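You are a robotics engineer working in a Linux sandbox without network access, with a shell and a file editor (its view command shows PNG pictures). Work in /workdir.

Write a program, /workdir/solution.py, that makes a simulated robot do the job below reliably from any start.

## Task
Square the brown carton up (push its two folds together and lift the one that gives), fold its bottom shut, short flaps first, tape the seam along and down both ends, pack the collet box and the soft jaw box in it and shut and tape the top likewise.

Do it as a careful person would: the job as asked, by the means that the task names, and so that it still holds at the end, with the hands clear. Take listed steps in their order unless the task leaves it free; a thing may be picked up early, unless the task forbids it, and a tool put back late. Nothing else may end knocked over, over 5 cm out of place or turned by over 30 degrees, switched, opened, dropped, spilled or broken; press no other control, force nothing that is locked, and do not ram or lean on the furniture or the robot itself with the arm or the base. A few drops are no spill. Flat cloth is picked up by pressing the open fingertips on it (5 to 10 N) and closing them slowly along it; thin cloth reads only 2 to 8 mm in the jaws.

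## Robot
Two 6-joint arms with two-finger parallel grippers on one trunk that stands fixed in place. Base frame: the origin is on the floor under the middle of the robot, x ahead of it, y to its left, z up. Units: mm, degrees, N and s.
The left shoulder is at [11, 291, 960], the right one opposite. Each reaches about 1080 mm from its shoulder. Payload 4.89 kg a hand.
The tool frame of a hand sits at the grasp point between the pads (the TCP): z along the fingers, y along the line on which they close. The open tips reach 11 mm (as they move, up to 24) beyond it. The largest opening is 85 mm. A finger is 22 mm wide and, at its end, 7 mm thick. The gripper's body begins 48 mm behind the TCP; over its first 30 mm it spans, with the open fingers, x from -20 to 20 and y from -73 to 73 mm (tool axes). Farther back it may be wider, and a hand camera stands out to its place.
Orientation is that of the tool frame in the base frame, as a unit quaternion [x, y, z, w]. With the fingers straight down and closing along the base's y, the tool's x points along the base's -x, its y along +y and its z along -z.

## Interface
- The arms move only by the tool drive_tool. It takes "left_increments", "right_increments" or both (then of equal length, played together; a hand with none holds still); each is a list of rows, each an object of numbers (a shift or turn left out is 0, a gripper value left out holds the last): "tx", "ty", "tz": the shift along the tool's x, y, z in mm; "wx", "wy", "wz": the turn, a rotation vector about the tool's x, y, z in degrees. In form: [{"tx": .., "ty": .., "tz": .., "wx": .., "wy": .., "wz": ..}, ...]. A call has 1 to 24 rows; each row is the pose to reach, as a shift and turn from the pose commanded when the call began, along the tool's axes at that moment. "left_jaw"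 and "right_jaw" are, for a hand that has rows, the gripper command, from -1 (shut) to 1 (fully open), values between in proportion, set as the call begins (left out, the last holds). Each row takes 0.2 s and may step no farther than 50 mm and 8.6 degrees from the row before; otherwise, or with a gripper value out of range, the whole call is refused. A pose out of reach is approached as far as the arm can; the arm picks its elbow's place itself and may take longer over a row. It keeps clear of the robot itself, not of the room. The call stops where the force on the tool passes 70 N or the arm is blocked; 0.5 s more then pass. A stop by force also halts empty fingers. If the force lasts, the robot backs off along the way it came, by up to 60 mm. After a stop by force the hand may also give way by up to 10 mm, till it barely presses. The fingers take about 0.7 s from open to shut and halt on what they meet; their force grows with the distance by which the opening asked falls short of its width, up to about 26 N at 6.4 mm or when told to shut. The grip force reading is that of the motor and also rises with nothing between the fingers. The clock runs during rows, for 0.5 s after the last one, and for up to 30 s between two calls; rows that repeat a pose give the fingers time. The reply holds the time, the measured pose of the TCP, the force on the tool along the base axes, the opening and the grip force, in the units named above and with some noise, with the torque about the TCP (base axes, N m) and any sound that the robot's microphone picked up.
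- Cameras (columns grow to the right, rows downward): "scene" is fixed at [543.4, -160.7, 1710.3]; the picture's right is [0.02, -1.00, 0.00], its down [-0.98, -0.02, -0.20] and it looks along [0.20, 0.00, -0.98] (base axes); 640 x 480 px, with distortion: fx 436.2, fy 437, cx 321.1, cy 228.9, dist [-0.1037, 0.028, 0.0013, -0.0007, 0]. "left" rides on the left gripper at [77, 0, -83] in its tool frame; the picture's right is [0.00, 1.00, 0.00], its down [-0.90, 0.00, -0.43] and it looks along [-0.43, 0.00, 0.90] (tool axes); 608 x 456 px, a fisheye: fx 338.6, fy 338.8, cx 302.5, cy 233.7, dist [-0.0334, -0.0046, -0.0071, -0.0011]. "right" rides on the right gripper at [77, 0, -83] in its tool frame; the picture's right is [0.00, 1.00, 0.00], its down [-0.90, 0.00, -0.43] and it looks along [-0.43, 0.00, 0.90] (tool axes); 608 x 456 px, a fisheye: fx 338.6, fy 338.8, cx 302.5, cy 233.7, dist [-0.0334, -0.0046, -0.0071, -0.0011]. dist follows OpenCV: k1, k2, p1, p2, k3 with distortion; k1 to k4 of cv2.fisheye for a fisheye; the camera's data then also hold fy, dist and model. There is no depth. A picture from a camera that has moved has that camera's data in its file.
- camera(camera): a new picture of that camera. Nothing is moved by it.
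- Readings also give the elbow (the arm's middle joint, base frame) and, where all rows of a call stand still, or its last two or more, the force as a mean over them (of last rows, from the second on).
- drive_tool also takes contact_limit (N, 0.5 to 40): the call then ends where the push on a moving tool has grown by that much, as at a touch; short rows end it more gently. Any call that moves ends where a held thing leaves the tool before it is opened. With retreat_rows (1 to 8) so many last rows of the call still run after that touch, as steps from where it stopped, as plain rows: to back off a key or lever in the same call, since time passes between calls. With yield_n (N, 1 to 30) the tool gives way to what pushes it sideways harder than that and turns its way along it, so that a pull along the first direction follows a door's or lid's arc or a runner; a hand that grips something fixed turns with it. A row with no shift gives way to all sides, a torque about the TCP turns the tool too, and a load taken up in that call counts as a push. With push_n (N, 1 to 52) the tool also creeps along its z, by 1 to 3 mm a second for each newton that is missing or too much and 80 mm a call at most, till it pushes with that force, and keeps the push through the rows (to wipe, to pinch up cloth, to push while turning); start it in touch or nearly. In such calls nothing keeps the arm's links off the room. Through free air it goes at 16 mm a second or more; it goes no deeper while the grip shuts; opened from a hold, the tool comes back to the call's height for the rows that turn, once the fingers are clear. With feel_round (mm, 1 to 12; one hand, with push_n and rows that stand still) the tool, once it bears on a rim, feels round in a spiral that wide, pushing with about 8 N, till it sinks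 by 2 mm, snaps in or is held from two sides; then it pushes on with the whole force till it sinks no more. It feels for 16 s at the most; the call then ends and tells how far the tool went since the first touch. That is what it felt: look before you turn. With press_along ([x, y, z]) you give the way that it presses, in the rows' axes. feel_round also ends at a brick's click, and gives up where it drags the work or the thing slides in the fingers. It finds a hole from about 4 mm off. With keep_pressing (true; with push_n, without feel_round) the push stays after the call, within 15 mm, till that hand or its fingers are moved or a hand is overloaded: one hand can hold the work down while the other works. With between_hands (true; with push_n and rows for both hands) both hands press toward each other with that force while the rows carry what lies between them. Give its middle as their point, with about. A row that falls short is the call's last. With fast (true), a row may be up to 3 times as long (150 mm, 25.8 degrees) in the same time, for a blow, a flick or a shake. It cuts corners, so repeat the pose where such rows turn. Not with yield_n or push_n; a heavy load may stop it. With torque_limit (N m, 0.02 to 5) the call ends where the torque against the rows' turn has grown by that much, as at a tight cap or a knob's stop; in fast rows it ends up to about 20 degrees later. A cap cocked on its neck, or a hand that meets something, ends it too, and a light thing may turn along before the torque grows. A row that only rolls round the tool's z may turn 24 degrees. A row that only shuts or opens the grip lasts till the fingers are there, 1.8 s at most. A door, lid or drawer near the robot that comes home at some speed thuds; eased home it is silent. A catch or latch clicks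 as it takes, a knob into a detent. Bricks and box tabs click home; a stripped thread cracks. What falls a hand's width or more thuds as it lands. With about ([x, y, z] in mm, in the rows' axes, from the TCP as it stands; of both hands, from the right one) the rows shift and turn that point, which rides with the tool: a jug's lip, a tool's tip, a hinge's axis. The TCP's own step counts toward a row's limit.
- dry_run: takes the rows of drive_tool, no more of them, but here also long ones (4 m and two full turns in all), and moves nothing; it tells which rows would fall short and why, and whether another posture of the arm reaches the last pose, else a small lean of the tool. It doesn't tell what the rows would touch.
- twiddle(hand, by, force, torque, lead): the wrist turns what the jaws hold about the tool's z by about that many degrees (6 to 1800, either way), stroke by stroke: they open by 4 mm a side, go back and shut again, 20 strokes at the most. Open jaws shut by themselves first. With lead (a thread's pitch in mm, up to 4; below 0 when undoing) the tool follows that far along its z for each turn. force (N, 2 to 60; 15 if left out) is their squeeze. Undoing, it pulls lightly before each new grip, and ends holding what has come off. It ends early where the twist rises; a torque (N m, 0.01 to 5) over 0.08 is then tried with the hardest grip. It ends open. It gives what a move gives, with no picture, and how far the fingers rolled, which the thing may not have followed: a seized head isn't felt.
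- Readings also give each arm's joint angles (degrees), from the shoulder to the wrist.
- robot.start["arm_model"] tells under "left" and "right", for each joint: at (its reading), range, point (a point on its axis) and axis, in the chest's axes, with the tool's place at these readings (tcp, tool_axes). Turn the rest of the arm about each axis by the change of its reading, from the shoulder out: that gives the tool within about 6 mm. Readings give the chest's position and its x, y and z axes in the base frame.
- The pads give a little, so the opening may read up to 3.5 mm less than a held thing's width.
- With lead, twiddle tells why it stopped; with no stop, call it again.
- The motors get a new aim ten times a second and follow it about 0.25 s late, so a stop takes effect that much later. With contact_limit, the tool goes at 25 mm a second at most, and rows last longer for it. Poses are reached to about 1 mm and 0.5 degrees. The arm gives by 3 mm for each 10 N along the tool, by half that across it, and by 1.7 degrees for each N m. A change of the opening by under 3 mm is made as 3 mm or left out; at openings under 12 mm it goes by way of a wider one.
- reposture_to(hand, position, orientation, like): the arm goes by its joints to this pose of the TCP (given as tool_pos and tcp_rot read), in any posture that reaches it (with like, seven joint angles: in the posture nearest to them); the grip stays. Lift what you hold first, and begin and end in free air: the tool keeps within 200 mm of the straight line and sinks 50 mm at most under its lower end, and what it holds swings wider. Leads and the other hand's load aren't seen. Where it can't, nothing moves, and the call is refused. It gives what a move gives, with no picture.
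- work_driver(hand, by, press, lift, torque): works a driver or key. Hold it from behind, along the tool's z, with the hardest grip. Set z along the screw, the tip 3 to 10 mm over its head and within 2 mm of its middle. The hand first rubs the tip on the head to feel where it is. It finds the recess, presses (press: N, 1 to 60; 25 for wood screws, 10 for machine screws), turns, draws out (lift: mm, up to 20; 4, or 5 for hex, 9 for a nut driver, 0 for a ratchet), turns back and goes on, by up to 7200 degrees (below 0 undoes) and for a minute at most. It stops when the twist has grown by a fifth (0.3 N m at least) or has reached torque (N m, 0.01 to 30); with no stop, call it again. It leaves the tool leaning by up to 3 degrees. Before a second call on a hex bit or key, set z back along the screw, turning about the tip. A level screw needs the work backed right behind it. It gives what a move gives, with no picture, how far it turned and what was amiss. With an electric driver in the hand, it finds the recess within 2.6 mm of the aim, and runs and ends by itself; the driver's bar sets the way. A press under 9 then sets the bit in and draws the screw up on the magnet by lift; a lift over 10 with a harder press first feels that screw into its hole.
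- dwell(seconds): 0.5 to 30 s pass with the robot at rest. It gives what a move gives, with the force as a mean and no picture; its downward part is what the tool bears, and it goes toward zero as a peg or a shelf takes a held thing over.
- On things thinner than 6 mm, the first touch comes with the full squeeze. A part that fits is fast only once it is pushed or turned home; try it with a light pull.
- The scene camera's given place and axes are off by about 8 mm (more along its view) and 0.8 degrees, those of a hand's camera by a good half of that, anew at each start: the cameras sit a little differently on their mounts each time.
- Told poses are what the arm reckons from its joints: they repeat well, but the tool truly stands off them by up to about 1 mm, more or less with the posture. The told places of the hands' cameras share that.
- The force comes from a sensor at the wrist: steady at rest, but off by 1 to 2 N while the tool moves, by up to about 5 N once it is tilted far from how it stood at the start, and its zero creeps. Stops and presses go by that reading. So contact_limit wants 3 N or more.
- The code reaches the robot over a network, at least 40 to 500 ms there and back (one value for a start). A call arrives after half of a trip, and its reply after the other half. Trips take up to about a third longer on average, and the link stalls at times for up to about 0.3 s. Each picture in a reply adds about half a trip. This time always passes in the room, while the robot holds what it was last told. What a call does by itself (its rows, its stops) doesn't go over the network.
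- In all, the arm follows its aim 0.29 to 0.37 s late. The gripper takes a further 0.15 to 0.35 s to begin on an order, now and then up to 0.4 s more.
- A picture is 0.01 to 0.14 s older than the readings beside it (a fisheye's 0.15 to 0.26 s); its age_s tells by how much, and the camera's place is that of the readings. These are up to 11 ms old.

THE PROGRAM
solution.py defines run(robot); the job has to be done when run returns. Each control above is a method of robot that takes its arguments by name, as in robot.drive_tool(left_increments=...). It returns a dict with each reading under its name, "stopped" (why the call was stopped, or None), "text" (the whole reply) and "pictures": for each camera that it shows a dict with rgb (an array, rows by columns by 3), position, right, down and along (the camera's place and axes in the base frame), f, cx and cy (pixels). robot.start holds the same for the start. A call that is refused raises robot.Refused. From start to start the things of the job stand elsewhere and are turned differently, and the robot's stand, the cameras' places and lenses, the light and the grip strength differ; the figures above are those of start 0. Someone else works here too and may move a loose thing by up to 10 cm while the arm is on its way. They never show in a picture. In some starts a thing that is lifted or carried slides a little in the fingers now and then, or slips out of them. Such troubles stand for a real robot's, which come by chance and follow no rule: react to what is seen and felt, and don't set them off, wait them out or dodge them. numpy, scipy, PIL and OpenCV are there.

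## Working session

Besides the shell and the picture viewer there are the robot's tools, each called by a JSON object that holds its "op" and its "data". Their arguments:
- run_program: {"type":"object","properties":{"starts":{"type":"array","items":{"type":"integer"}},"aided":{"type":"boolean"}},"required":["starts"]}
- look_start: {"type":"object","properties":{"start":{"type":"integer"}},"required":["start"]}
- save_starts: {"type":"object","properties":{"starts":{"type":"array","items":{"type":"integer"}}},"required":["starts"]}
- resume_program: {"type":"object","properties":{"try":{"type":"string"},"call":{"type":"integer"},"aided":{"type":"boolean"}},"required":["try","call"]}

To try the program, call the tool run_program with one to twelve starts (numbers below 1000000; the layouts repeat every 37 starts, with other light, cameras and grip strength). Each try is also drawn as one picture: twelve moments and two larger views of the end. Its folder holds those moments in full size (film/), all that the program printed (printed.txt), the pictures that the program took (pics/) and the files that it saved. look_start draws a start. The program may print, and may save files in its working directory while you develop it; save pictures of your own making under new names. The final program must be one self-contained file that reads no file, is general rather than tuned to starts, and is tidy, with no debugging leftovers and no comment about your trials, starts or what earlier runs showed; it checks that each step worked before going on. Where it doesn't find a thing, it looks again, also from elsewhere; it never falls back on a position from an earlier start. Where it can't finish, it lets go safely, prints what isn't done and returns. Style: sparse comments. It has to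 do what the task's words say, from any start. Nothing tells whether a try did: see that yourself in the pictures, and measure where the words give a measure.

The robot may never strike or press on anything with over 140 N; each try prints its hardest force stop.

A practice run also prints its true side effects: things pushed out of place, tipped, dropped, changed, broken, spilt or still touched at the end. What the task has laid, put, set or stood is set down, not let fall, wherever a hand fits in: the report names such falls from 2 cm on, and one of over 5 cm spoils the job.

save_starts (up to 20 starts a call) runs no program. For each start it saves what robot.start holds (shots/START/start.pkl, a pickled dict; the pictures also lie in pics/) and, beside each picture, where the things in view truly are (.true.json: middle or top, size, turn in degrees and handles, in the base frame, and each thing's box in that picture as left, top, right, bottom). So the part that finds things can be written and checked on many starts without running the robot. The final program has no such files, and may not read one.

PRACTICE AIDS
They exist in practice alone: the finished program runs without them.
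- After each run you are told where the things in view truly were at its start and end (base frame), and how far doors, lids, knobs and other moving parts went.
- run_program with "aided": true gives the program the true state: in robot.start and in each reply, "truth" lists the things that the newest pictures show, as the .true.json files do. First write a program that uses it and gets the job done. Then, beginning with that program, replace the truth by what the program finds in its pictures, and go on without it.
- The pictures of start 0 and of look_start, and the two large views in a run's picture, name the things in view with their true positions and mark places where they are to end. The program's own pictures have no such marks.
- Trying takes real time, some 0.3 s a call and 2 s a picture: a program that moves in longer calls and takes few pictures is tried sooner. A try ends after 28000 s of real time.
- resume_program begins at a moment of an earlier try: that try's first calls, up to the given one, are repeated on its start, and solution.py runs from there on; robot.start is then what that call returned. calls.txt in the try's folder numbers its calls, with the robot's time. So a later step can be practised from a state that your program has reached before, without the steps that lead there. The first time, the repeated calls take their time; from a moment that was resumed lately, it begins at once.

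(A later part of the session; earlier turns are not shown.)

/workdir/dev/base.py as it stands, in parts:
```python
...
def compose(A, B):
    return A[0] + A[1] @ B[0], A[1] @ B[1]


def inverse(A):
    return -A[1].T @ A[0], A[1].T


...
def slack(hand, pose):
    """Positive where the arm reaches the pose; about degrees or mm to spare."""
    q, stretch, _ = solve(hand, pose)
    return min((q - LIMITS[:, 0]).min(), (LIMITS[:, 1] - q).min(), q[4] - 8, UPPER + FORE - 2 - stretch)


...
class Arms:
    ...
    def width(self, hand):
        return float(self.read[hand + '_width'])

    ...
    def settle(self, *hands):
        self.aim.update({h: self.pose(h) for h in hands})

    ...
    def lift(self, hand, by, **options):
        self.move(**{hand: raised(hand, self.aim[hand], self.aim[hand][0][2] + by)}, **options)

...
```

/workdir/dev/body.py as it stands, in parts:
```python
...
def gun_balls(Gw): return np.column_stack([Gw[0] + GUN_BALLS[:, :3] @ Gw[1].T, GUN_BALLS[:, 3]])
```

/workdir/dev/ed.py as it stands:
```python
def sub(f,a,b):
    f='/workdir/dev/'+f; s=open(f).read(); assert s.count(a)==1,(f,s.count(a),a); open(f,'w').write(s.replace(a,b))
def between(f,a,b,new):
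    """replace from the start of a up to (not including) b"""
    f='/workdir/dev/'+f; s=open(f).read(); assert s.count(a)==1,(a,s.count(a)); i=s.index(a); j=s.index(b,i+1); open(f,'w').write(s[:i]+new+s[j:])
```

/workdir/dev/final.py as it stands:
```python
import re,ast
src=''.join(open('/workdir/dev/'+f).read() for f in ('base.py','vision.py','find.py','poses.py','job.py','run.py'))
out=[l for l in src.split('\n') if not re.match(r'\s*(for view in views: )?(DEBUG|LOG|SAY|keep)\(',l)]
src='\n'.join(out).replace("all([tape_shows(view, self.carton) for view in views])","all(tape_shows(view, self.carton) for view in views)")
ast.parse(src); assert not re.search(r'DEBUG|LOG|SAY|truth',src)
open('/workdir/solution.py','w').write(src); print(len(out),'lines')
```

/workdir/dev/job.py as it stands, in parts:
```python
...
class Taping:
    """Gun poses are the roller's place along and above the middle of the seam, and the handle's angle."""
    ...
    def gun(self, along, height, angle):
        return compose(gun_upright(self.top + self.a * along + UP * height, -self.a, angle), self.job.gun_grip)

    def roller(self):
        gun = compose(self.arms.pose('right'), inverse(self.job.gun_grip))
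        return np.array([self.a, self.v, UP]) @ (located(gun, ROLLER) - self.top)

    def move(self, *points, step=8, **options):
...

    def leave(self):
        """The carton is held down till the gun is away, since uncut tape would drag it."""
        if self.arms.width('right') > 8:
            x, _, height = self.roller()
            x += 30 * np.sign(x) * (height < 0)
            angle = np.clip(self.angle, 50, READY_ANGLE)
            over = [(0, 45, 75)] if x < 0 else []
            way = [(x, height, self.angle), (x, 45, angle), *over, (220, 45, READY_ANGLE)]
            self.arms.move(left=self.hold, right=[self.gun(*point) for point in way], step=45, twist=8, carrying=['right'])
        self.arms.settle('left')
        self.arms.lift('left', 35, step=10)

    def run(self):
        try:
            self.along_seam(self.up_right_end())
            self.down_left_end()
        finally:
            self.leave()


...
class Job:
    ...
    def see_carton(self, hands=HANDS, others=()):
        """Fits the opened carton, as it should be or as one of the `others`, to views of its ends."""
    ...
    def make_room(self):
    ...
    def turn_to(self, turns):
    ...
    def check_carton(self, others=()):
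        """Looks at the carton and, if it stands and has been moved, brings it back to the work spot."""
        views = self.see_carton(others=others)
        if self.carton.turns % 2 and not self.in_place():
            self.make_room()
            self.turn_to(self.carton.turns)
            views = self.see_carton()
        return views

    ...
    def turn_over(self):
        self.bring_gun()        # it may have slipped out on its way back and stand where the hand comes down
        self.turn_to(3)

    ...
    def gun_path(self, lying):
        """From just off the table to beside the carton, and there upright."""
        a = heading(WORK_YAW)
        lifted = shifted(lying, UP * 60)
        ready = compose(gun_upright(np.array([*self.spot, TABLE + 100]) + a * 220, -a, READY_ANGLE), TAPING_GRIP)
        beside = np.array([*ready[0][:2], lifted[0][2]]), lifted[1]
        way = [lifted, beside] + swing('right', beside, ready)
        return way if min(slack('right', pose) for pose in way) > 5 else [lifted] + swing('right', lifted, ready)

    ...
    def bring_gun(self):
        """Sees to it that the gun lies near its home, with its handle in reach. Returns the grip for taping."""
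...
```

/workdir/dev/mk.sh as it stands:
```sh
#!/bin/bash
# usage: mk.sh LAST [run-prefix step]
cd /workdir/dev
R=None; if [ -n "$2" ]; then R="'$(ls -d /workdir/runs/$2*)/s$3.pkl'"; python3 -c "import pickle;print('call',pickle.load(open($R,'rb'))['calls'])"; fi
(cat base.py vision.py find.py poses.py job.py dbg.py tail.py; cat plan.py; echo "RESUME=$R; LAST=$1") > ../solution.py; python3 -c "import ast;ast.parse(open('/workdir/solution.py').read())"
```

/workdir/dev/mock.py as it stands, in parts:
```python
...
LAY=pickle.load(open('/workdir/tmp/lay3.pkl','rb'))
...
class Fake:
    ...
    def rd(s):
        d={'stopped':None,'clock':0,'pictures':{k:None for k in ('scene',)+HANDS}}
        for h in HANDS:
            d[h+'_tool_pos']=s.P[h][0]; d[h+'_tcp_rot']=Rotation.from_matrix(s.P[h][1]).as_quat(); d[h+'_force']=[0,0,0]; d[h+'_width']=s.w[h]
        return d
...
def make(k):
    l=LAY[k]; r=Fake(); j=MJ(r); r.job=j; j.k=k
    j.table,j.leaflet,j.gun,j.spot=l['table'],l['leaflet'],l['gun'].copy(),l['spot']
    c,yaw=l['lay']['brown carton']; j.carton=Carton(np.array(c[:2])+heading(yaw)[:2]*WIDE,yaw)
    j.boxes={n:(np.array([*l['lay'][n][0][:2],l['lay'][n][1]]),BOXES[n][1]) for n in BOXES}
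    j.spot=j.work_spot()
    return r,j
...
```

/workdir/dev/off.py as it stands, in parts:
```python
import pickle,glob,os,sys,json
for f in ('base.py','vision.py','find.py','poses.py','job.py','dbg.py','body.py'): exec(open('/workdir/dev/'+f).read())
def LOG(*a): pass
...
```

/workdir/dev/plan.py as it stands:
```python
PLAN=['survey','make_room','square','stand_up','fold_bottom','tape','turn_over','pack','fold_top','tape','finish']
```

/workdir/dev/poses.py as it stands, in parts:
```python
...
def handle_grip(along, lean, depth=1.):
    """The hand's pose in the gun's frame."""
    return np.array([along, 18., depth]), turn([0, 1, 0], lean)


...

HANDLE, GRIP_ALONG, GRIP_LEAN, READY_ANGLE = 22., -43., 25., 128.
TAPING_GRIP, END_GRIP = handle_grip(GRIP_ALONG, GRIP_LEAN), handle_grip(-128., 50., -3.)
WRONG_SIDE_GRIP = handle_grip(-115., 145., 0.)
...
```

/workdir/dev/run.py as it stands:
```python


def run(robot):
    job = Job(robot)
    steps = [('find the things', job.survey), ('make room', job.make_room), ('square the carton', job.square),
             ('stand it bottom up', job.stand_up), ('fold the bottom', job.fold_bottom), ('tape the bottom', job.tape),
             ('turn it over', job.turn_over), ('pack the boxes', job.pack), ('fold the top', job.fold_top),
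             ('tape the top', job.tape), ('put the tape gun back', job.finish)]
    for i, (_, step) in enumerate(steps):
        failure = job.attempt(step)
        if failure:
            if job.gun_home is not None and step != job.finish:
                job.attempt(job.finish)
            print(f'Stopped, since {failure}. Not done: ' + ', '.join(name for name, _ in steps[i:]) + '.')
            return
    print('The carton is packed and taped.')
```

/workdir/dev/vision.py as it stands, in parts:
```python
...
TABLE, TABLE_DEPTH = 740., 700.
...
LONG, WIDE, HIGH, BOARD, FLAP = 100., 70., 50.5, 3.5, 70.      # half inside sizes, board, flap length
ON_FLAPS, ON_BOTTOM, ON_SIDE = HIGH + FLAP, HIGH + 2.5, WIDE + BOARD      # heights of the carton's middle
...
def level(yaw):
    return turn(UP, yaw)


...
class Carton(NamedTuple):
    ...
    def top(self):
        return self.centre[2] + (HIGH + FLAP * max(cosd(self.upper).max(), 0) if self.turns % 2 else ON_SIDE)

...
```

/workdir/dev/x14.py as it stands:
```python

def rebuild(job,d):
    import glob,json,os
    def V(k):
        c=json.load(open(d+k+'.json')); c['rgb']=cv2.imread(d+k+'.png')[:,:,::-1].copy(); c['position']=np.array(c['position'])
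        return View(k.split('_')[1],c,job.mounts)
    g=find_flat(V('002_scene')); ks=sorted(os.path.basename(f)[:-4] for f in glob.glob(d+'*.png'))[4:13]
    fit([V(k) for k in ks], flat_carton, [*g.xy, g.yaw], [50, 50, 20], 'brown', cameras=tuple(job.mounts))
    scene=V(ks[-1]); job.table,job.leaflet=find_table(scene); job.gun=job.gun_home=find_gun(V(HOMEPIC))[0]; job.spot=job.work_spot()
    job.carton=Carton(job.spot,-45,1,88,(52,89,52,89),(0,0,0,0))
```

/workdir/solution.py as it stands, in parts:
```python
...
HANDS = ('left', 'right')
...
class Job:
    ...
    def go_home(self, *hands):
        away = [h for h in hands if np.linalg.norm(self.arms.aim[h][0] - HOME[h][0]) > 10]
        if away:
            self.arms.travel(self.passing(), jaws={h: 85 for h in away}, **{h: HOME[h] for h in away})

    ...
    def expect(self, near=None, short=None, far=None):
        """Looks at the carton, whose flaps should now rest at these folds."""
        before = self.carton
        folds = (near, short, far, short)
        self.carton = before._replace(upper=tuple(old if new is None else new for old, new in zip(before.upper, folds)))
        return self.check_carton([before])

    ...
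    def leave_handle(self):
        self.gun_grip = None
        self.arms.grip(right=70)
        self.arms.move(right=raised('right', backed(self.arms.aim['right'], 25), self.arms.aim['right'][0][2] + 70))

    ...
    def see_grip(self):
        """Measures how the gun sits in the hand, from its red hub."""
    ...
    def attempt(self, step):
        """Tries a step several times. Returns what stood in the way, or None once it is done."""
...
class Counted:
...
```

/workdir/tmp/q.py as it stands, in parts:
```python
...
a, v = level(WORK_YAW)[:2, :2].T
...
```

{"op": "resume_program", "data": {"try": "073_start353", "call": 193, "aided": true}}

```text
start 353: the program ran to its end; ended at 444 s after 8 calls; force stops 0; side effects: carton gun on the floor; picture: runs/078_start353/film.png
truly, at the start (base frame, mm): brown carton middle [718.0, -131.0, 742.0], turned -45.0 degrees; collet box middle [503.0, 51.0, 758.0], turned 139.0 degrees; brown carton inside top [686.0, -162.0, 813.0], turned -45.0 degrees; soft jaw box middle [669.0, 106.0, 760.0], turned 47.0 degrees; brown carton back bottom flap middle [756.0, -291.0, 751.0], turned to 0.0 degrees (shut 90.0, open 0.0); brown carton front bottom flap middle [657.0, -192.0, 742.0], turned to 0.0 degrees (shut 90.0, open 0.0); brown carton back wall middle [817.0, -230.0, 751.0], turned to 178.0 degrees (shut 90.0, open 0.0); brown carton left bottom flap middle [638.0, -168.0, 748.0], turned to 0.0 degrees (shut 90.0, open 0.0); brown carton left top flap middle [755.0, -51.0, 748.0], turned to 0.0 degrees (shut 90.0, open 0.0); brown carton left wall middle [696.0, -110.0, 748.0], turned to 2.0 degrees (shut 90.0, open 0.0); brown carton front top flap middle [779.0, -70.0, 742.0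], turned to 0.0 degrees (shut 90.0, open 0.0); brown carton back top flap middle [878.0, -169.0, 751.0], turned to 0.0 degrees (shut 90.0, open 0.0); red tape gun middle [1004.0, -376.0, 769.0], turned 55.0 degrees
truly, at the end (base frame, mm): brown carton middle [606.0, -149.0, 861.0], turned -36.0 degrees; collet box middle [537.0, 247.0, 758.0], turned -135.0 degrees; brown carton inside top [649.0, -91.0, 906.0], turned -36.0 degrees; soft jaw box middle [667.0, 205.0, 760.0], turned -135.0 degrees
truly, parts that move: brown carton back bottom flap turns from 90 (shut) to 0 (open) degrees: 0 at the start, 0 to 90.6 on the way, 90.5 at the end; brown carton front bottom flap turns from 90 (shut) to 0 (open) degrees: 0 at the start, 0 to 90.3 on the way, 90.3 at the end; brown carton back wall turns from 90 (shut) to 0 (open) degrees: 178 at the start, 91.9 to 178 on the way, 91.9 at the end; brown carton left bottom flap turns from 90 (shut) to 0 (open) degrees: 0 at the start, 0 to 92.6 on the way, 92.6 at the end; brown carton left top flap turns from 90 (shut) to 0 (open) degrees: 0 at the start, 0 to 0 on the way, 0 at the end; brown carton left wall turns from 90 (shut) to 0 (open) degrees: 2 at the start, 2 to 88.1 on the way, 88.1 at the end; brown carton front top flap turns from 90 (shut) to 0 (open) degrees: 0 at the start, 0 to 0.8 on the way, 0.7 at the end; brown carton back top flap turns from 90 (shut) to 0 (open) degrees: 0 at the start, 0 to 0.6 on the way, 0.6 at the end
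6 18 [('carton', [606.0, -149.0, 861.0], -36.0, 90)]
```

{"op": "resume_program", "data": {"try": "073_start353", "call": 193, "aided": true}}

```text
start 353: the program ran to its end; ended at 444 s after 8 calls; force stops 0; side effects: none; picture: runs/079_start353/film.png
truly, at the start (base frame, mm): brown carton middle [718.0, -131.0, 742.0], turned -45.0 degrees; collet box middle [503.0, 51.0, 758.0], turned 139.0 degrees; brown carton inside top [686.0, -162.0, 813.0], turned -45.0 degrees; soft jaw box middle [669.0, 106.0, 760.0], turned 47.0 degrees; brown carton back bottom flap middle [756.0, -291.0, 751.0], turned to 0.0 degrees (shut 90.0, open 0.0); brown carton front bottom flap middle [657.0, -192.0, 742.0], turned to 0.0 degrees (shut 90.0, open 0.0); brown carton back wall middle [817.0, -230.0, 751.0], turned to 178.0 degrees (shut 90.0, open 0.0); brown carton left bottom flap middle [638.0, -168.0, 748.0], turned to 0.0 degrees (shut 90.0, open 0.0); brown carton left top flap middle [755.0, -51.0, 748.0], turned to 0.0 degrees (shut 90.0, open 0.0); brown carton left wall middle [696.0, -110.0, 748.0], turned to 2.0 degrees (shut 90.0, open 0.0); brown carton front top flap middle [779.0, -70.0, 742.0], turned to 0.0 degrees (shut 90.0, open 0.0); brown carton back top flap middle [878.0, -169.0, 751.0], turned to 0.0 degrees (shut 90.0, open 0.0); red tape gun middle [1004.0, -376.0, 769.0], turned 55.0 degrees
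truly, at the end (base frame, mm): brown carton middle [607.0, -149.0, 861.0], turned -36.0 degrees; collet box middle [537.0, 247.0, 758.0], turned -135.0 degrees; brown carton inside top [649.0, -91.0, 906.0], turned -36.0 degrees; soft jaw box middle [667.0, 205.0, 760.0], turned -135.0 degrees
truly, parts that move: brown carton back bottom flap turns from 90 (shut) to 0 (open) degrees: 0 at the start, 0 to 90.5 on the way, 90.5 at the end; brown carton front bottom flap turns from 90 (shut) to 0 (open) degrees: 0 at the start, 0 to 90.3 on the way, 90.3 at the end; brown carton back wall turns from 90 (shut) to 0 (open) degrees: 178 at the start, 91.9 to 178 on the way, 91.9 at the end; brown carton left bottom flap turns from 90 (shut) to 0 (open) degrees: 0 at the start, 0 to 92.5 on the way, 92.5 at the end; brown carton left top flap turns from 90 (shut) to 0 (open) degrees: 0 at the start, 0 to 0 on the way, 0 at the end; brown carton left wall turns from 90 (shut) to 0 (open) degrees: 2 at the start, 2 to 88.1 on the way, 88.1 at the end; brown carton front top flap turns from 90 (shut) to 0 (open) degrees: 0 at the start, 0 to 0.8 on the way, 0.8 at the end; brown carton back top flap turns from 90 (shut) to 0 (open) degrees: 0 at the start, 0 to 0.6 on the way, 0.5 at the end
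8 18 [('carton', [607.0, -149.0, 861.0], -36.0, 90)]
```

```bash
cd /workdir; cat > tmp/ends.py <<'E'
import sys,glob,cv2,numpy as np
ims=[]
for r in sys.argv[1:]:
    for d in sorted(glob.glob(f'/workdir/runs/{r}*')):
        im=cv2.resize(cv2.imread(sorted(glob.glob(d+'/film/*.png'))[-1]),(400,300),interpolation=cv2.INTER_AREA); cv2.putText(im,d.split('/')[-1],(2,14),0,.5,(255,255,255),2); ims.append(im)
ims+=[ims[0]*0]*(-len(ims)%4)
cv2.imwrite('/workdir/tmp/a.png',np.vstack([np.hstack(ims[i:i+4]) for i in range(0,len(ims),4)]))
E
python3 tmp/ends.py 076 077 078 079
```

```text
(no output)
```

View /workdir/tmp/a.png

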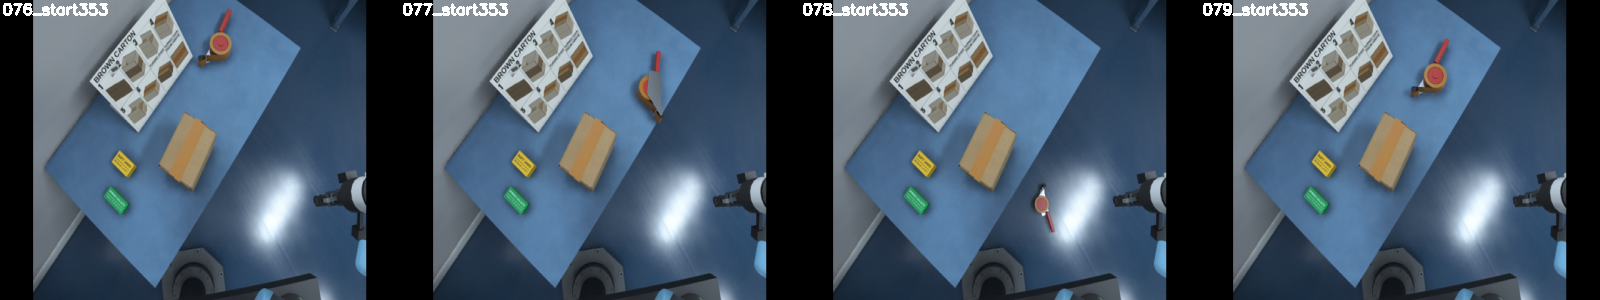

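```bash
cd /workdir; python3 - <<'E'
exec(open('/workdir/dev/ed.py').read())
f='job.py'
between(f,"    def leave(self):","    def run(self):",'''    def way_back(self):
        """Off the wall, over the carton and down beside it."""
        x, _, height = self.roller()
        ready = READY_ALONG, TABLE + READY_HEIGHT - self.top[2], READY_ANGLE
        if x > 130:
            return [ready]
        x += 30 * np.sign(x) * (height < 0)
        over = [(0, 45, 75)] if x < 0 else []
        return [(x, height, self.angle), (x, 45, np.clip(self.angle, 50, READY_ANGLE)), *over, (170, 45, 115), ready]

    def leave(self):
        """The carton is held down till the gun is away, since uncut tape would drag it."""
        if self.arms.width('right') > 8:
            way = [self.gun(*point) for point in self.way_back()]
            self.arms.move(left=self.hold, right=way, step=45, twist=8, carrying=['right'])
        self.arms.settle('left')
        self.arms.lift('left', 35, step=10)

''')
sub(f,"np.array([*self.spot, TABLE + 100]) + a * 220, -a, READY_ANGLE)","np.array([*self.spot, TABLE + READY_HEIGHT]) + a * READY_ALONG, -a, READY_ANGLE)")
sub('poses.py',"HANDLE, GRIP_ALONG, GRIP_LEAN, READY_ANGLE = 22., -43., 25., 128.\n","HANDLE, GRIP_ALONG, GRIP_LEAN = 22., -43., 25.\nREADY_ALONG, READY_HEIGHT, READY_ANGLE = 220., 100., 128.      # the upright gun beside the carton\n")
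E
cat dev/off.py; sed -n 1,98p dev/mock.py; grep -n "RESTS" -A8 dev/vision.py | head -50
```

```text
import pickle,glob,os,sys,json
for f in ('base.py','vision.py','find.py','poses.py','job.py','dbg.py','body.py'): exec(open('/workdir/dev/'+f).read())
def LOG(*a): pass
def SAY(*a): pass
def load(path):
    c=json.load(open(path.replace('.png','.json'))); c['rgb']=cv2.imread(path)[:,:,::-1].copy(); c['position']=np.array(c['position']); return c
def save(im,n='a'): cv2.imwrite(f'/workdir/tmp/{n}.png',im[:,:,::-1])
exec(open('/workdir/dev/off.py').read())
def keep(*a): pass
def DEBUG(*a): pass
def tape_shows(*a): return True
LAY=pickle.load(open('/workdir/tmp/lay3.pkl','rb'))
class Any(float):
    def __lt__(s,o): return False
    def __gt__(s,o): return True
class Fake:
    Refused=KeyError
    def __init__(s):
        s.P={h:HOME[h] for h in HANDS}; s.log=[]; s.tag=''; s.w={'left':85,'right':85}; s.start=s.rd(); s.calls=0; s.t=0; s.job=None
    def rd(s):
        d={'stopped':None,'clock':0,'pictures':{k:None for k in ('scene',)+HANDS}}
        for h in HANDS:
            d[h+'_tool_pos']=s.P[h][0]; d[h+'_tcp_rot']=Rotation.from_matrix(s.P[h][1]).as_quat(); d[h+'_force']=[0,0,0]; d[h+'_width']=s.w[h]
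        return d
    def dwell(s,seconds): s.t+=seconds; s.calls+=1; return s.rd()
    def camera(s,camera): s.calls+=1; return s.rd()
    def drive_tool(s,**k):
        P0=dict(s.P); n=max(len(k.get(h+'_increments',[])) for h in HANDS); s.calls+=1; s.t+=.2*n+.8
        import inspect
        fs=[f.function for f in inspect.stack(0)[1:][::-1]]
        tag='/'.join(f for f in fs if f in Job.__dict__ or f in Taping.__dict__ and f not in('move','run'))
        for h in HANDS:
            if h+'_jaw' in k: s.w[h]=max((k[h+'_jaw']+1)*42.5,22 if h=='right' else 3.5 if 'tuck' in fs else 50)
        stop=None
        if 'contact_limit' in k and ('bear_on_end' in fs or 'drag' in fs): n=max(n-2,1); stop='as much as was asked'
        for i in range(n):
            for h in HANDS:
                if h+'_increments' in k:
                    r=k[h+'_increments'][i]
                    s.P[h]=compose(P0[h],(np.array([r['tx'],r['ty'],r['tz']]),Rotation.from_rotvec([r['wx'],r['wy'],r['wz']],degrees=True).as_matrix()))
            s.log.append((tag,dict(s.P),s.job.holding,{n:b for n,b in s.job.boxes.items() if n not in s.job.packed}))
        return dict(s.rd(),stopped=stop)
Arms.force=lambda s,h: SIDES[h]*heading(-55)*20
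Taping.roller=lambda s,_r=Taping.roller: (lambda r: np.array([np.sign(r[0])*115,r[1],r[2]]) if 100<abs(r[0])<120 else r)(_r(s))
class MJ(Job):
    holding=False; looks=0
    def view(s,c): return None
    def note_boxes(s,v): pass
    def see_carton(s,hands=HANDS,others=()): s.end_views(hands,max(g.top for g in [s.carton,*others])+45); return []
    def see_gun(s): s.view_from('right', above('right', s.gun, 200, 200))
    def see_box(s,name): s.view_from('left', above('left', s.boxes[name][0], 225, 170))
    def see_grip(s): s.gun_grip=TAPING_GRIP; s.holding=True; return True
    def leave_handle(s): s.holding=False; Job.leave_handle(s)
    def drag(s,*a): Job.drag(s,*a); return True
    def see_flat(s): s.view_from('right', above('right', s.carton.xy, 225, 230))
    def see_inside(s):
        s.view_from('left', above('left', s.carton.xy, s.carton.yaw - 90, 260)); s.packed={n:-35. for n in list(BOXES)[:s.looks]}; s.looks+=1
    def calibrate(s):
        for hand, yaws in (('left', (135, 225, 315)), ('right', (225, 135, 45))):
            for yaw in yaws: s.view_from(hand, above(hand, s.carton.xy, yaw, 190))
            s.go_home(hand)
LEAF=pickle.load(open('/workdir/tmp/leaf.pkl','rb')); del LAY[10]
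def make(k):
    l=LAY[k]; r=Fake(); j=MJ(r); r.job=j; j.k=k
    j.table,j.leaflet,j.gun,j.spot=l['table'],l['leaflet'],l['gun'].copy(),l['spot']
    c,yaw=l['lay']['brown carton']; j.carton=Carton(np.array(c[:2])+heading(yaw)[:2]*WIDE,yaw)
    j.boxes={n:(np.array([*l['lay'][n][0][:2],l['lay'][n][1]]),BOXES[n][1]) for n in BOXES}
    j.spot=j.work_spot()
    return r,j
def leafdist(k,B):
    c,yaw=LEAF[k]; q=(B[:,:3]-[c[0],c[1],TABLE])@level(yaw)
    y=np.abs(q[:,1]); z=q[:,2]; A=np.array([96.5,0]); D=np.array([-96.5,265]); P=np.column_stack([y,z])
    t=np.clip((P-A)@D/(D@D),0,1); d=np.linalg.norm(P-A-t[:,None]*D,axis=1)*np.sign((P-A)@np.array([265,96.5]))
    e=np.abs(q[:,0])-210
    return np.where(e>0,np.hypot(np.maximum(d,0),e),d)-B[:,3], 160-q[:,1]-B[:,3]
def report(r,j,out):
    for tag,P,held,boxes in r.log:
        B={h:balls(h,P[h]) for h in HANDS}; d=out.setdefault(tag,{})
        def m(k,x,i=None):
            if x<d.get(k,(999,))[0]: d[k]=(round(x),j.k,i)
        m('sL',slack('left',P['left'])); m('sR',slack('right',P['right'])); g=gap(B['left'],B['right']); m('gap',g[0],tuple(map(int,g[1])))
        A=np.vstack([B['left'],B['right']])
        if held:
            G=gun_balls(compose(P['right'],inverse(TAPING_GRIP))); g=gap(G,B['left']); m('gun',g[0],tuple(map(int,g[1]))); A=np.vstack([A,G])
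        z=A[:,2]-A[:,3]-TABLE; z[[37,75]]=999; m('z',z.min(),int(z.argmin()))
        if 'box' not in tag and 'put_in' not in tag and 'see_inside' not in tag and not tag.startswith('pack/see'):
            for (x,y,yaw),size in boxes.values():
                q=np.abs((A[:,:3]-[x,y,TABLE+size[2]/2])@level(yaw))-size/2; e=np.linalg.norm(np.maximum(q,0),axis=1)-A[:,3]; m('box',e.min(),int(e.argmin()))
        if j.k in LEAF:
            l,w=leafdist(j.k,A); m('leaf',l.min(),int(l.argmin())); m('wall',w.min(),int(w.argmin()))
LIM=dict(box=25,sL=6,sR=6,gap=45,gun=25,z=15,leaf=25,wall=30)
def show(out):
    for t,d in out.items():
        bad={k:x for k,x in d.items() if x[0]<LIM[k]}
        if bad: print(t,bad)
def whole(ks):
    out={}
    for k in ks:
        r,j=make(k)
        try:
            j.calibrate(); j.make_room(); j.square(); j.stand_up()
            j.fold_bottom(); j.tape(); j.turn_over(); j.pack(); j.fold_top(); j.tape(); j.finish()
        except Trouble as e: print(k,'TROUBLE',e)
        report(r,j,out)
    print(r.calls,round(r.t)); show(out)
267:RESTS = {       # the ways it can lie: turn about the handle, rise of the nose, height
268-    'side': (180, 0, 29.), 'wrong side': (0, 0, 27.),
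269-    'roll and tail': (90, 22, 48.), 'roll and roller': (90, -48, 85.), 'roller and tail': (-90, 7, 45.)}
270-
271-
272-def disc(pose, centre, radius, half_thickness):
273-    p, R = pose
274-    return [(p + R @ centre, R @ level(k), (radius, radius * np.tan(np.radians(7.5)), half_thickness))
275-            for k in range(0, 180, 15)]
--
279:    roll, pitch, height = RESTS[rest]
280-    return np.array([x, y, TABLE + height]), level(yaw) @ turn([0, -1, 0], pitch) @ turn([1, 0, 0], roll)
281-
282-
283-def gun_blocks(pose):
284-    p, R = pose
285-    handle, roller = (p + R @ GRASP, R, (62, 10, 15)), (p + R @ ROLLER, R, (11, 11, 24))
286-    tape = p + R @ [107, 11, 0], R @ level(61), (50, .5, 24)
287-    return blocks(disc(pose, HUB * [1, 1, 0], ROLL_RADIUS, 24.) + [handle, roller, tape])
```

```bash
cd /workdir; cat > tmp/c1.py <<'E'
exec(open('/workdir/dev/mock.py').read())
res={}
for k in list(LAY)[:40:2]:
    r,j=make(k)
    for turns in (1,3):
        j.carton=Carton(j.spot,-45,turns,90,(90,)*4,(0,0,0,0) if turns==1 else (90,)*4)
        j.gun_grip=TAPING_GRIP; t=Taping(j)
        for start in ((-116,-45,56),(0,7,62),(114,-46,135),(135,-46,135)):
            r.P['right']=t.gun(*start); j.arms.read.update(r.rd()); j.arms.settle('right'); t.angle=start[2]
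            rows=j.arms.rows({'right':[t.gun(*p) for p in t.way_back()]},45,8)['right']
            s=min(slack('right',p) for p in rows)
            for droop in (0,12):
                c=[];z=[]
                for p in rows[4:]:
                    G=gun_balls(compose(p,inverse(handle_grip(GRIP_ALONG,GRIP_LEAN+droop))))
                    q=np.abs((G[:,:3]-j.carton.centre)@level(-45))-[LONG+3,WIDE+3,ON_BOTTOM]
                    c.append((np.linalg.norm(np.maximum(q,0),axis=1)-G[:,3]).min()); z.append((G[:,2]-G[:,3]).min()-TABLE)
                key=(turns,start,droop); v=np.array([s,min(c,default=99),min(z,default=99),-len(rows)])
                res[key]=np.minimum(res.get(key,v),v)
for k,v in res.items(): print(k,v)
E
timeout 500 python3 tmp/c1.py
```

```text
(1, (-116, -45, 56), 0) [ 12.9  44.1  83.7 -19. ]
(1, (-116, -45, 56), 12) [ 12.9  47.   85.2 -19. ]
(1, (0, 7, 62), 0) [ 12.9  36.9  83.7 -15. ]
(1, (0, 7, 62), 12) [ 12.9  39.8  85.2 -15. ]
(1, (114, -46, 135), 0) [ 10.8  85.1  83.7 -10. ]
(1, (114, -46, 135), 12) [ 10.8  87.8  85.2 -10. ]
(1, (135, -46, 135), 0) [11.9 99.  99.  -2. ]
(1, (135, -46, 135), 12) [11.9 99.  99.  -2. ]
(3, (-116, -45, 56), 0) [ 12.9  44.1  83.7 -18. ]
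(3, (-116, -45, 56), 12) [ 12.9  47.   85.2 -18. ]
(3, (0, 7, 62), 0) [ 12.9  36.9  83.7 -14. ]
(3, (0, 7, 62), 12) [ 12.9  39.8  85.2 -14. ]
(3, (114, -46, 135), 0) [10.8 85.1 83.7 -9. ]
(3, (114, -46, 135), 12) [10.8 87.8 85.2 -9. ]
(3, (135, -46, 135), 0) [11.6 99.  99.  -3. ]
(3, (135, -46, 135), 12) [11.6 99.  99.  -3. ]
```

```bash
cd /workdir; cat > dev/x18.py <<'E'

HOMEPIC='184_right'
def drop_in_leave(job,K):
    arms=job.arms; job.gun_grip=TAPING_GRIP; job.see_grip()
    t=Taping(job); t.angle=56; t.hold=arms.aim['left']
    rows=arms.rows({'right':[t.gun(*p) for p in t.way_back()]},45,8)['right']
    arms.move(left=t.hold,right=rows[:K],step=50,twist=8.5)
    arms.move(left=t.hold,right=rows[K:],step=50,twist=8.5,jaws={'right':30},carrying=['right'])
    arms.settle(*HANDS); arms.lift('left',35,step=10); job.leave_handle()
    return len(rows)
def run(robot):
    robot=Counted(robot,0); job=Job(robot); rebuild(job,'/workdir/runs/073_start353/pics/'); arms=job.arms
    ks=open('/workdir/tmp/k.txt').read().split(); open('/workdir/tmp/k.txt','w').write(' '.join(ks[1:])); K=int(ks[0])
    n=drop_in_leave(job,K); job.expect(90,90,90)
    print(K,n,job.attempt(job.bring_gun)); job.go_home(*HANDS)
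    print([l[:60] for l in open('log.txt') if l.startswith(('gun','TROUBLE'))])
E
cd dev; ./mk.sh 11; cat x14.py x18.py >> ../solution.py; echo 3 7 11 15 > ../tmp/k.txt
```

```text
(no output)
```

{"op": "resume_program", "data": {"try": "073_start353", "call": 193, "aided": true}}

```text
start 353: the program ran to its end; ended at 509 s after 32 calls; force stops 0; side effects: none; picture: runs/080_start353/film.png
truly, at the start (base frame, mm): brown carton middle [718.0, -131.0, 742.0], turned -45.0 degrees; collet box middle [503.0, 51.0, 758.0], turned 139.0 degrees; brown carton inside top [686.0, -162.0, 813.0], turned -45.0 degrees; soft jaw box middle [669.0, 106.0, 760.0], turned 47.0 degrees; brown carton back bottom flap middle [756.0, -291.0, 751.0], turned to 0.0 degrees (shut 90.0, open 0.0); brown carton front bottom flap middle [657.0, -192.0, 742.0], turned to 0.0 degrees (shut 90.0, open 0.0); brown carton back wall middle [817.0, -230.0, 751.0], turned to 178.0 degrees (shut 90.0, open 0.0); brown carton left bottom flap middle [638.0, -168.0, 748.0], turned to 0.0 degrees (shut 90.0, open 0.0); brown carton left top flap middle [755.0, -51.0, 748.0], turned to 0.0 degrees (shut 90.0, open 0.0); brown carton left wall middle [696.0, -110.0, 748.0], turned to 2.0 degrees (shut 90.0, open 0.0); brown carton front top flap middle [779.0, -70.0, 742.0], turned to 0.0 degrees (shut 90.0, open 0.0); brown carton back top flap middle [878.0, -169.0, 751.0], turned to 0.0 degrees (shut 90.0, open 0.0); red tape gun middle [1004.0, -376.0, 769.0], turned 55.0 degrees
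truly, at the end (base frame, mm): brown carton middle [601.0, -144.0, 861.0], turned -36.0 degrees; collet box middle [537.0, 247.0, 758.0], turned -135.0 degrees; brown carton inside top [643.0, -86.0, 906.0], turned -36.0 degrees; soft jaw box middle [667.0, 205.0, 760.0], turned -135.0 degrees
truly, parts that move: brown carton back bottom flap turns from 90 (shut) to 0 (open) degrees: 0 at the start, 0 to 90.4 on the way, 90.4 at the end; brown carton front bottom flap turns from 90 (shut) to 0 (open) degrees: 0 at the start, 0 to 90.3 on the way, 90.3 at the end; brown carton back wall turns from 90 (shut) to 0 (open) degrees: 178 at the start, 91.9 to 178 on the way, 91.9 at the end; brown carton left bottom flap turns from 90 (shut) to 0 (open) degrees: 0 at the start, 0 to 92.5 on the way, 92.5 at the end; brown carton left top flap turns from 90 (shut) to 0 (open) degrees: 0 at the start, 0 to 0 on the way, 0 at the end; brown carton left wall turns from 90 (shut) to 0 (open) degrees: 2 at the start, 2 to 88.1 on the way, 88.1 at the end; brown carton front top flap turns from 90 (shut) to 0 (open) degrees: 0 at the start, 0 to 1.7 on the way, 0.9 at the end; brown carton back top flap turns from 90 (shut) to 0 (open) degrees: 0 at the start, -0.4 to 0.6 on the way, 0.4 at the end
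3 20 (array([1000.2, -417.8,  768. ]), array([[ 0.5,  0.9,  0.2],
       [ 0.8, -0.5,  0.4],
       [ 0.4,  0. , -0.9]]))
["gun t451 n13 (array([ 964.8, -256.9, -171. ]), 'roll and tai", "gun t480 n22 (array([ 956.4, -146.3,  161.2]), 'side') [957.", "gun t503 n31 (array([1006.7, -371.6,   59.2]), 'side') [1008"]
```

{"op": "resume_program", "data": {"try": "073_start353", "call": 193, "aided": true}}

```text
start 353: the program ran to its end; ended at 504 s after 31 calls; force stops 0; side effects: none; picture: runs/081_start353/film.png
truly, at the start (base frame, mm): brown carton middle [718.0, -131.0, 742.0], turned -45.0 degrees; collet box middle [503.0, 51.0, 758.0], turned 139.0 degrees; brown carton inside top [686.0, -162.0, 813.0], turned -45.0 degrees; soft jaw box middle [669.0, 106.0, 760.0], turned 47.0 degrees; brown carton back bottom flap middle [756.0, -291.0, 751.0], turned to 0.0 degrees (shut 90.0, open 0.0); brown carton front bottom flap middle [657.0, -192.0, 742.0], turned to 0.0 degrees (shut 90.0, open 0.0); brown carton back wall middle [817.0, -230.0, 751.0], turned to 178.0 degrees (shut 90.0, open 0.0); brown carton left bottom flap middle [638.0, -168.0, 748.0], turned to 0.0 degrees (shut 90.0, open 0.0); brown carton left top flap middle [755.0, -51.0, 748.0], turned to 0.0 degrees (shut 90.0, open 0.0); brown carton left wall middle [696.0, -110.0, 748.0], turned to 2.0 degrees (shut 90.0, open 0.0); brown carton front top flap middle [779.0, -70.0, 742.0], turned to 0.0 degrees (shut 90.0, open 0.0); brown carton back top flap middle [878.0, -169.0, 751.0], turned to 0.0 degrees (shut 90.0, open 0.0); red tape gun middle [1004.0, -376.0, 769.0], turned 55.0 degrees
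truly, at the end (base frame, mm): brown carton middle [596.0, -140.0, 861.0], turned -36.0 degrees; collet box middle [537.0, 247.0, 758.0], turned -135.0 degrees; brown carton inside top [638.0, -82.0, 906.0], turned -36.0 degrees; soft jaw box middle [667.0, 205.0, 760.0], turned -135.0 degrees
truly, parts that move: brown carton back bottom flap turns from 90 (shut) to 0 (open) degrees: 0 at the start, 0 to 90.5 on the way, 90.5 at the end; brown carton front bottom flap turns from 90 (shut) to 0 (open) degrees: 0 at the start, 0 to 90.3 on the way, 90.3 at the end; brown carton back wall turns from 90 (shut) to 0 (open) degrees: 178 at the start, 91.9 to 178 on the way, 91.9 at the end; brown carton left bottom flap turns from 90 (shut) to 0 (open) degrees: 0 at the start, 0 to 92.5 on the way, 92.5 at the end; brown carton left top flap turns from 90 (shut) to 0 (open) degrees: 0 at the start, 0 to 0 on the way, 0 at the end; brown carton left wall turns from 90 (shut) to 0 (open) degrees: 2 at the start, 2 to 88.1 on the way, 88.1 at the end; brown carton front top flap turns from 90 (shut) to 0 (open) degrees: 0 at the start, 0 to 1.9 on the way, 0.9 at the end; brown carton back top flap turns from 90 (shut) to 0 (open) degrees: 0 at the start, -0.6 to 0.6 on the way, 0.4 at the end
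7 20 (array([ 995.5, -418.8,  768. ]), array([[ 0.5,  0.8,  0.2],
       [ 0.8, -0.6,  0.4],
       [ 0.4,  0. , -0.9]]))
["gun t451 n13 (array([ 957.4, -355.4,  147.2]), 'roll and tai", "gun t480 n22 (array([1026.9, -268.1,  121.5]), 'side') [1028", "gun t498 n30 (array([1004.6, -373. ,   56. ]), 'side') [1005"]
```

{"op": "resume_program", "data": {"try": "073_start353", "call": 193, "aided": true}}

```text
start 353: the program ran to its end; ended at 542 s after 44 calls; force stops 0; side effects: none; picture: runs/082_start353/film.png
truly, at the start (base frame, mm): brown carton middle [718.0, -131.0, 742.0], turned -45.0 degrees; collet box middle [503.0, 51.0, 758.0], turned 139.0 degrees; brown carton inside top [686.0, -162.0, 813.0], turned -45.0 degrees; soft jaw box middle [669.0, 106.0, 760.0], turned 47.0 degrees; brown carton back bottom flap middle [756.0, -291.0, 751.0], turned to 0.0 degrees (shut 90.0, open 0.0); brown carton front bottom flap middle [657.0, -192.0, 742.0], turned to 0.0 degrees (shut 90.0, open 0.0); brown carton back wall middle [817.0, -230.0, 751.0], turned to 178.0 degrees (shut 90.0, open 0.0); brown carton left bottom flap middle [638.0, -168.0, 748.0], turned to 0.0 degrees (shut 90.0, open 0.0); brown carton left top flap middle [755.0, -51.0, 748.0], turned to 0.0 degrees (shut 90.0, open 0.0); brown carton left wall middle [696.0, -110.0, 748.0], turned to 2.0 degrees (shut 90.0, open 0.0); brown carton front top flap middle [779.0, -70.0, 742.0], turned to 0.0 degrees (shut 90.0, open 0.0); brown carton back top flap middle [878.0, -169.0, 751.0], turned to 0.0 degrees (shut 90.0, open 0.0); red tape gun middle [1004.0, -376.0, 769.0], turned 55.0 degrees
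truly, at the end (base frame, mm): brown carton middle [571.0, -115.0, 861.0], turned -44.0 degrees; collet box middle [537.0, 247.0, 758.0], turned -135.0 degrees; brown carton inside top [621.0, -63.0, 906.0], turned -44.0 degrees; soft jaw box middle [667.0, 205.0, 760.0], turned -135.0 degrees
truly, parts that move: brown carton back bottom flap turns from 90 (shut) to 0 (open) degrees: 0 at the start, 0 to 90.4 on the way, 90.4 at the end; brown carton front bottom flap turns from 90 (shut) to 0 (open) degrees: 0 at the start, 0 to 90.6 on the way, 90.5 at the end; brown carton back wall turns from 90 (shut) to 0 (open) degrees: 178 at the start, 91.9 to 178 on the way, 91.9 at the end; brown carton left bottom flap turns from 90 (shut) to 0 (open) degrees: 0 at the start, 0 to 93.9 on the way, 93.9 at the end; brown carton left top flap turns from 90 (shut) to 0 (open) degrees: 0 at the start, 0 to 0 on the way, 0 at the end; brown carton left wall turns from 90 (shut) to 0 (open) degrees: 2 at the start, 2 to 88.1 on the way, 88.1 at the end; brown carton front top flap turns from 90 (shut) to 0 (open) degrees: 0 at the start, 0 to 2.3 on the way, 0.9 at the end; brown carton back top flap turns from 90 (shut) to 0 (open) degrees: 0 at the start, -1 to 0.6 on the way, 0.3 at the end
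11 20 (array([ 994.6, -422.7,  768. ]), array([[ 0.5,  0.8,  0.2],
       [ 0.7, -0.6,  0.3],
       [ 0.4,  0. , -0.9]]))
["gun t451 n13 (array([ 896.5, -194.9, -125.3]), 'roll and tai", "gun t479 n22 (array([ 809. , -123.6, -137.3]), 'side') [808.", "gun t508 n32 (array([1014.7, -366.9,   78.6]), 'side') [1015", "gun t536 n43 (array([1004.6, -377.2,   54.9]), 'side') [1005"]
```

{"op": "resume_program", "data": {"try": "073_start353", "call": 193, "aided": true}}

```text
start 353: the program ran to its end; ended at 499 s after 30 calls; force stops 0; side effects: none; picture: runs/083_start353/film.png
truly, at the start (base frame, mm): brown carton middle [718.0, -131.0, 742.0], turned -45.0 degrees; collet box middle [503.0, 51.0, 758.0], turned 139.0 degrees; brown carton inside top [686.0, -162.0, 813.0], turned -45.0 degrees; soft jaw box middle [669.0, 106.0, 760.0], turned 47.0 degrees; brown carton back bottom flap middle [756.0, -291.0, 751.0], turned to 0.0 degrees (shut 90.0, open 0.0); brown carton front bottom flap middle [657.0, -192.0, 742.0], turned to 0.0 degrees (shut 90.0, open 0.0); brown carton back wall middle [817.0, -230.0, 751.0], turned to 178.0 degrees (shut 90.0, open 0.0); brown carton left bottom flap middle [638.0, -168.0, 748.0], turned to 0.0 degrees (shut 90.0, open 0.0); brown carton left top flap middle [755.0, -51.0, 748.0], turned to 0.0 degrees (shut 90.0, open 0.0); brown carton left wall middle [696.0, -110.0, 748.0], turned to 2.0 degrees (shut 90.0, open 0.0); brown carton front top flap middle [779.0, -70.0, 742.0], turned to 0.0 degrees (shut 90.0, open 0.0); brown carton back top flap middle [878.0, -169.0, 751.0], turned to 0.0 degrees (shut 90.0, open 0.0); red tape gun middle [1004.0, -376.0, 769.0], turned 55.0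 degrees
truly, at the end (base frame, mm): brown carton middle [607.0, -149.0, 861.0], turned -36.0 degrees; collet box middle [537.0, 247.0, 758.0], turned -135.0 degrees; brown carton inside top [649.0, -91.0, 906.0], turned -36.0 degrees; soft jaw box middle [667.0, 205.0, 760.0], turned -135.0 degrees
truly, parts that move: brown carton back bottom flap turns from 90 (shut) to 0 (open) degrees: 0 at the start, 0 to 90.3 on the way, 90.3 at the end; brown carton front bottom flap turns from 90 (shut) to 0 (open) degrees: 0 at the start, 0 to 90.3 on the way, 90.3 at the end; brown carton back wall turns from 90 (shut) to 0 (open) degrees: 178 at the start, 91.9 to 178 on the way, 91.9 at the end; brown carton left bottom flap turns from 90 (shut) to 0 (open) degrees: 0 at the start, 0 to 92.5 on the way, 92.5 at the end; brown carton left top flap turns from 90 (shut) to 0 (open) degrees: 0 at the start, 0 to 0 on the way, 0 at the end; brown carton left wall turns from 90 (shut) to 0 (open) degrees: 2 at the start, 2 to 88.1 on the way, 88.1 at the end; brown carton front top flap turns from 90 (shut) to 0 (open) degrees: 0 at the start, 0 to 0.7 on the way, 0.7 at the end; brown carton back top flap turns from 90 (shut) to 0 (open) degrees: 0 at the start, 0 to 0.6 on the way, 0.6 at the end
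15 20 (array([ 996.9, -419.9,  768. ]), array([[ 0.5,  0.8,  0.2],
       [ 0.8, -0.5,  0.4],
       [ 0.4,  0. , -0.9]]))
["gun t451 n13 (array([1023.4, -333.2,  148.3]), 'roll and tai", "gun t471 n20 (array([1095.7, -245.4,  136.7]), 'side') [1098", "gun t492 n29 (array([1005.3, -374. ,   56.9]), 'side') [1006"]
```

```bash
cd /workdir; python3 - <<'E'
exec(open('/workdir/dev/ed.py').read())
f='job.py'
sub(f,'''        self.bring_gun()        # it may have slipped out on its way back and stand where the hand comes down
''','''        self.bring_gun()        # a fallen gun would be in the right hand's way
        self.see_carton()
''')
sub(f,'''            self.make_room()
            self.turn_to(self.carton.turns)
''','''            self.make_room()
            self.see_carton()
            self.turn_to(self.carton.turns)
''')
E
python3 dev/final.py; cp solution.py dev/final_084.py; python3 -m pyflakes solution.py 2>/dev/null | head
```

```text
1718 lines
```

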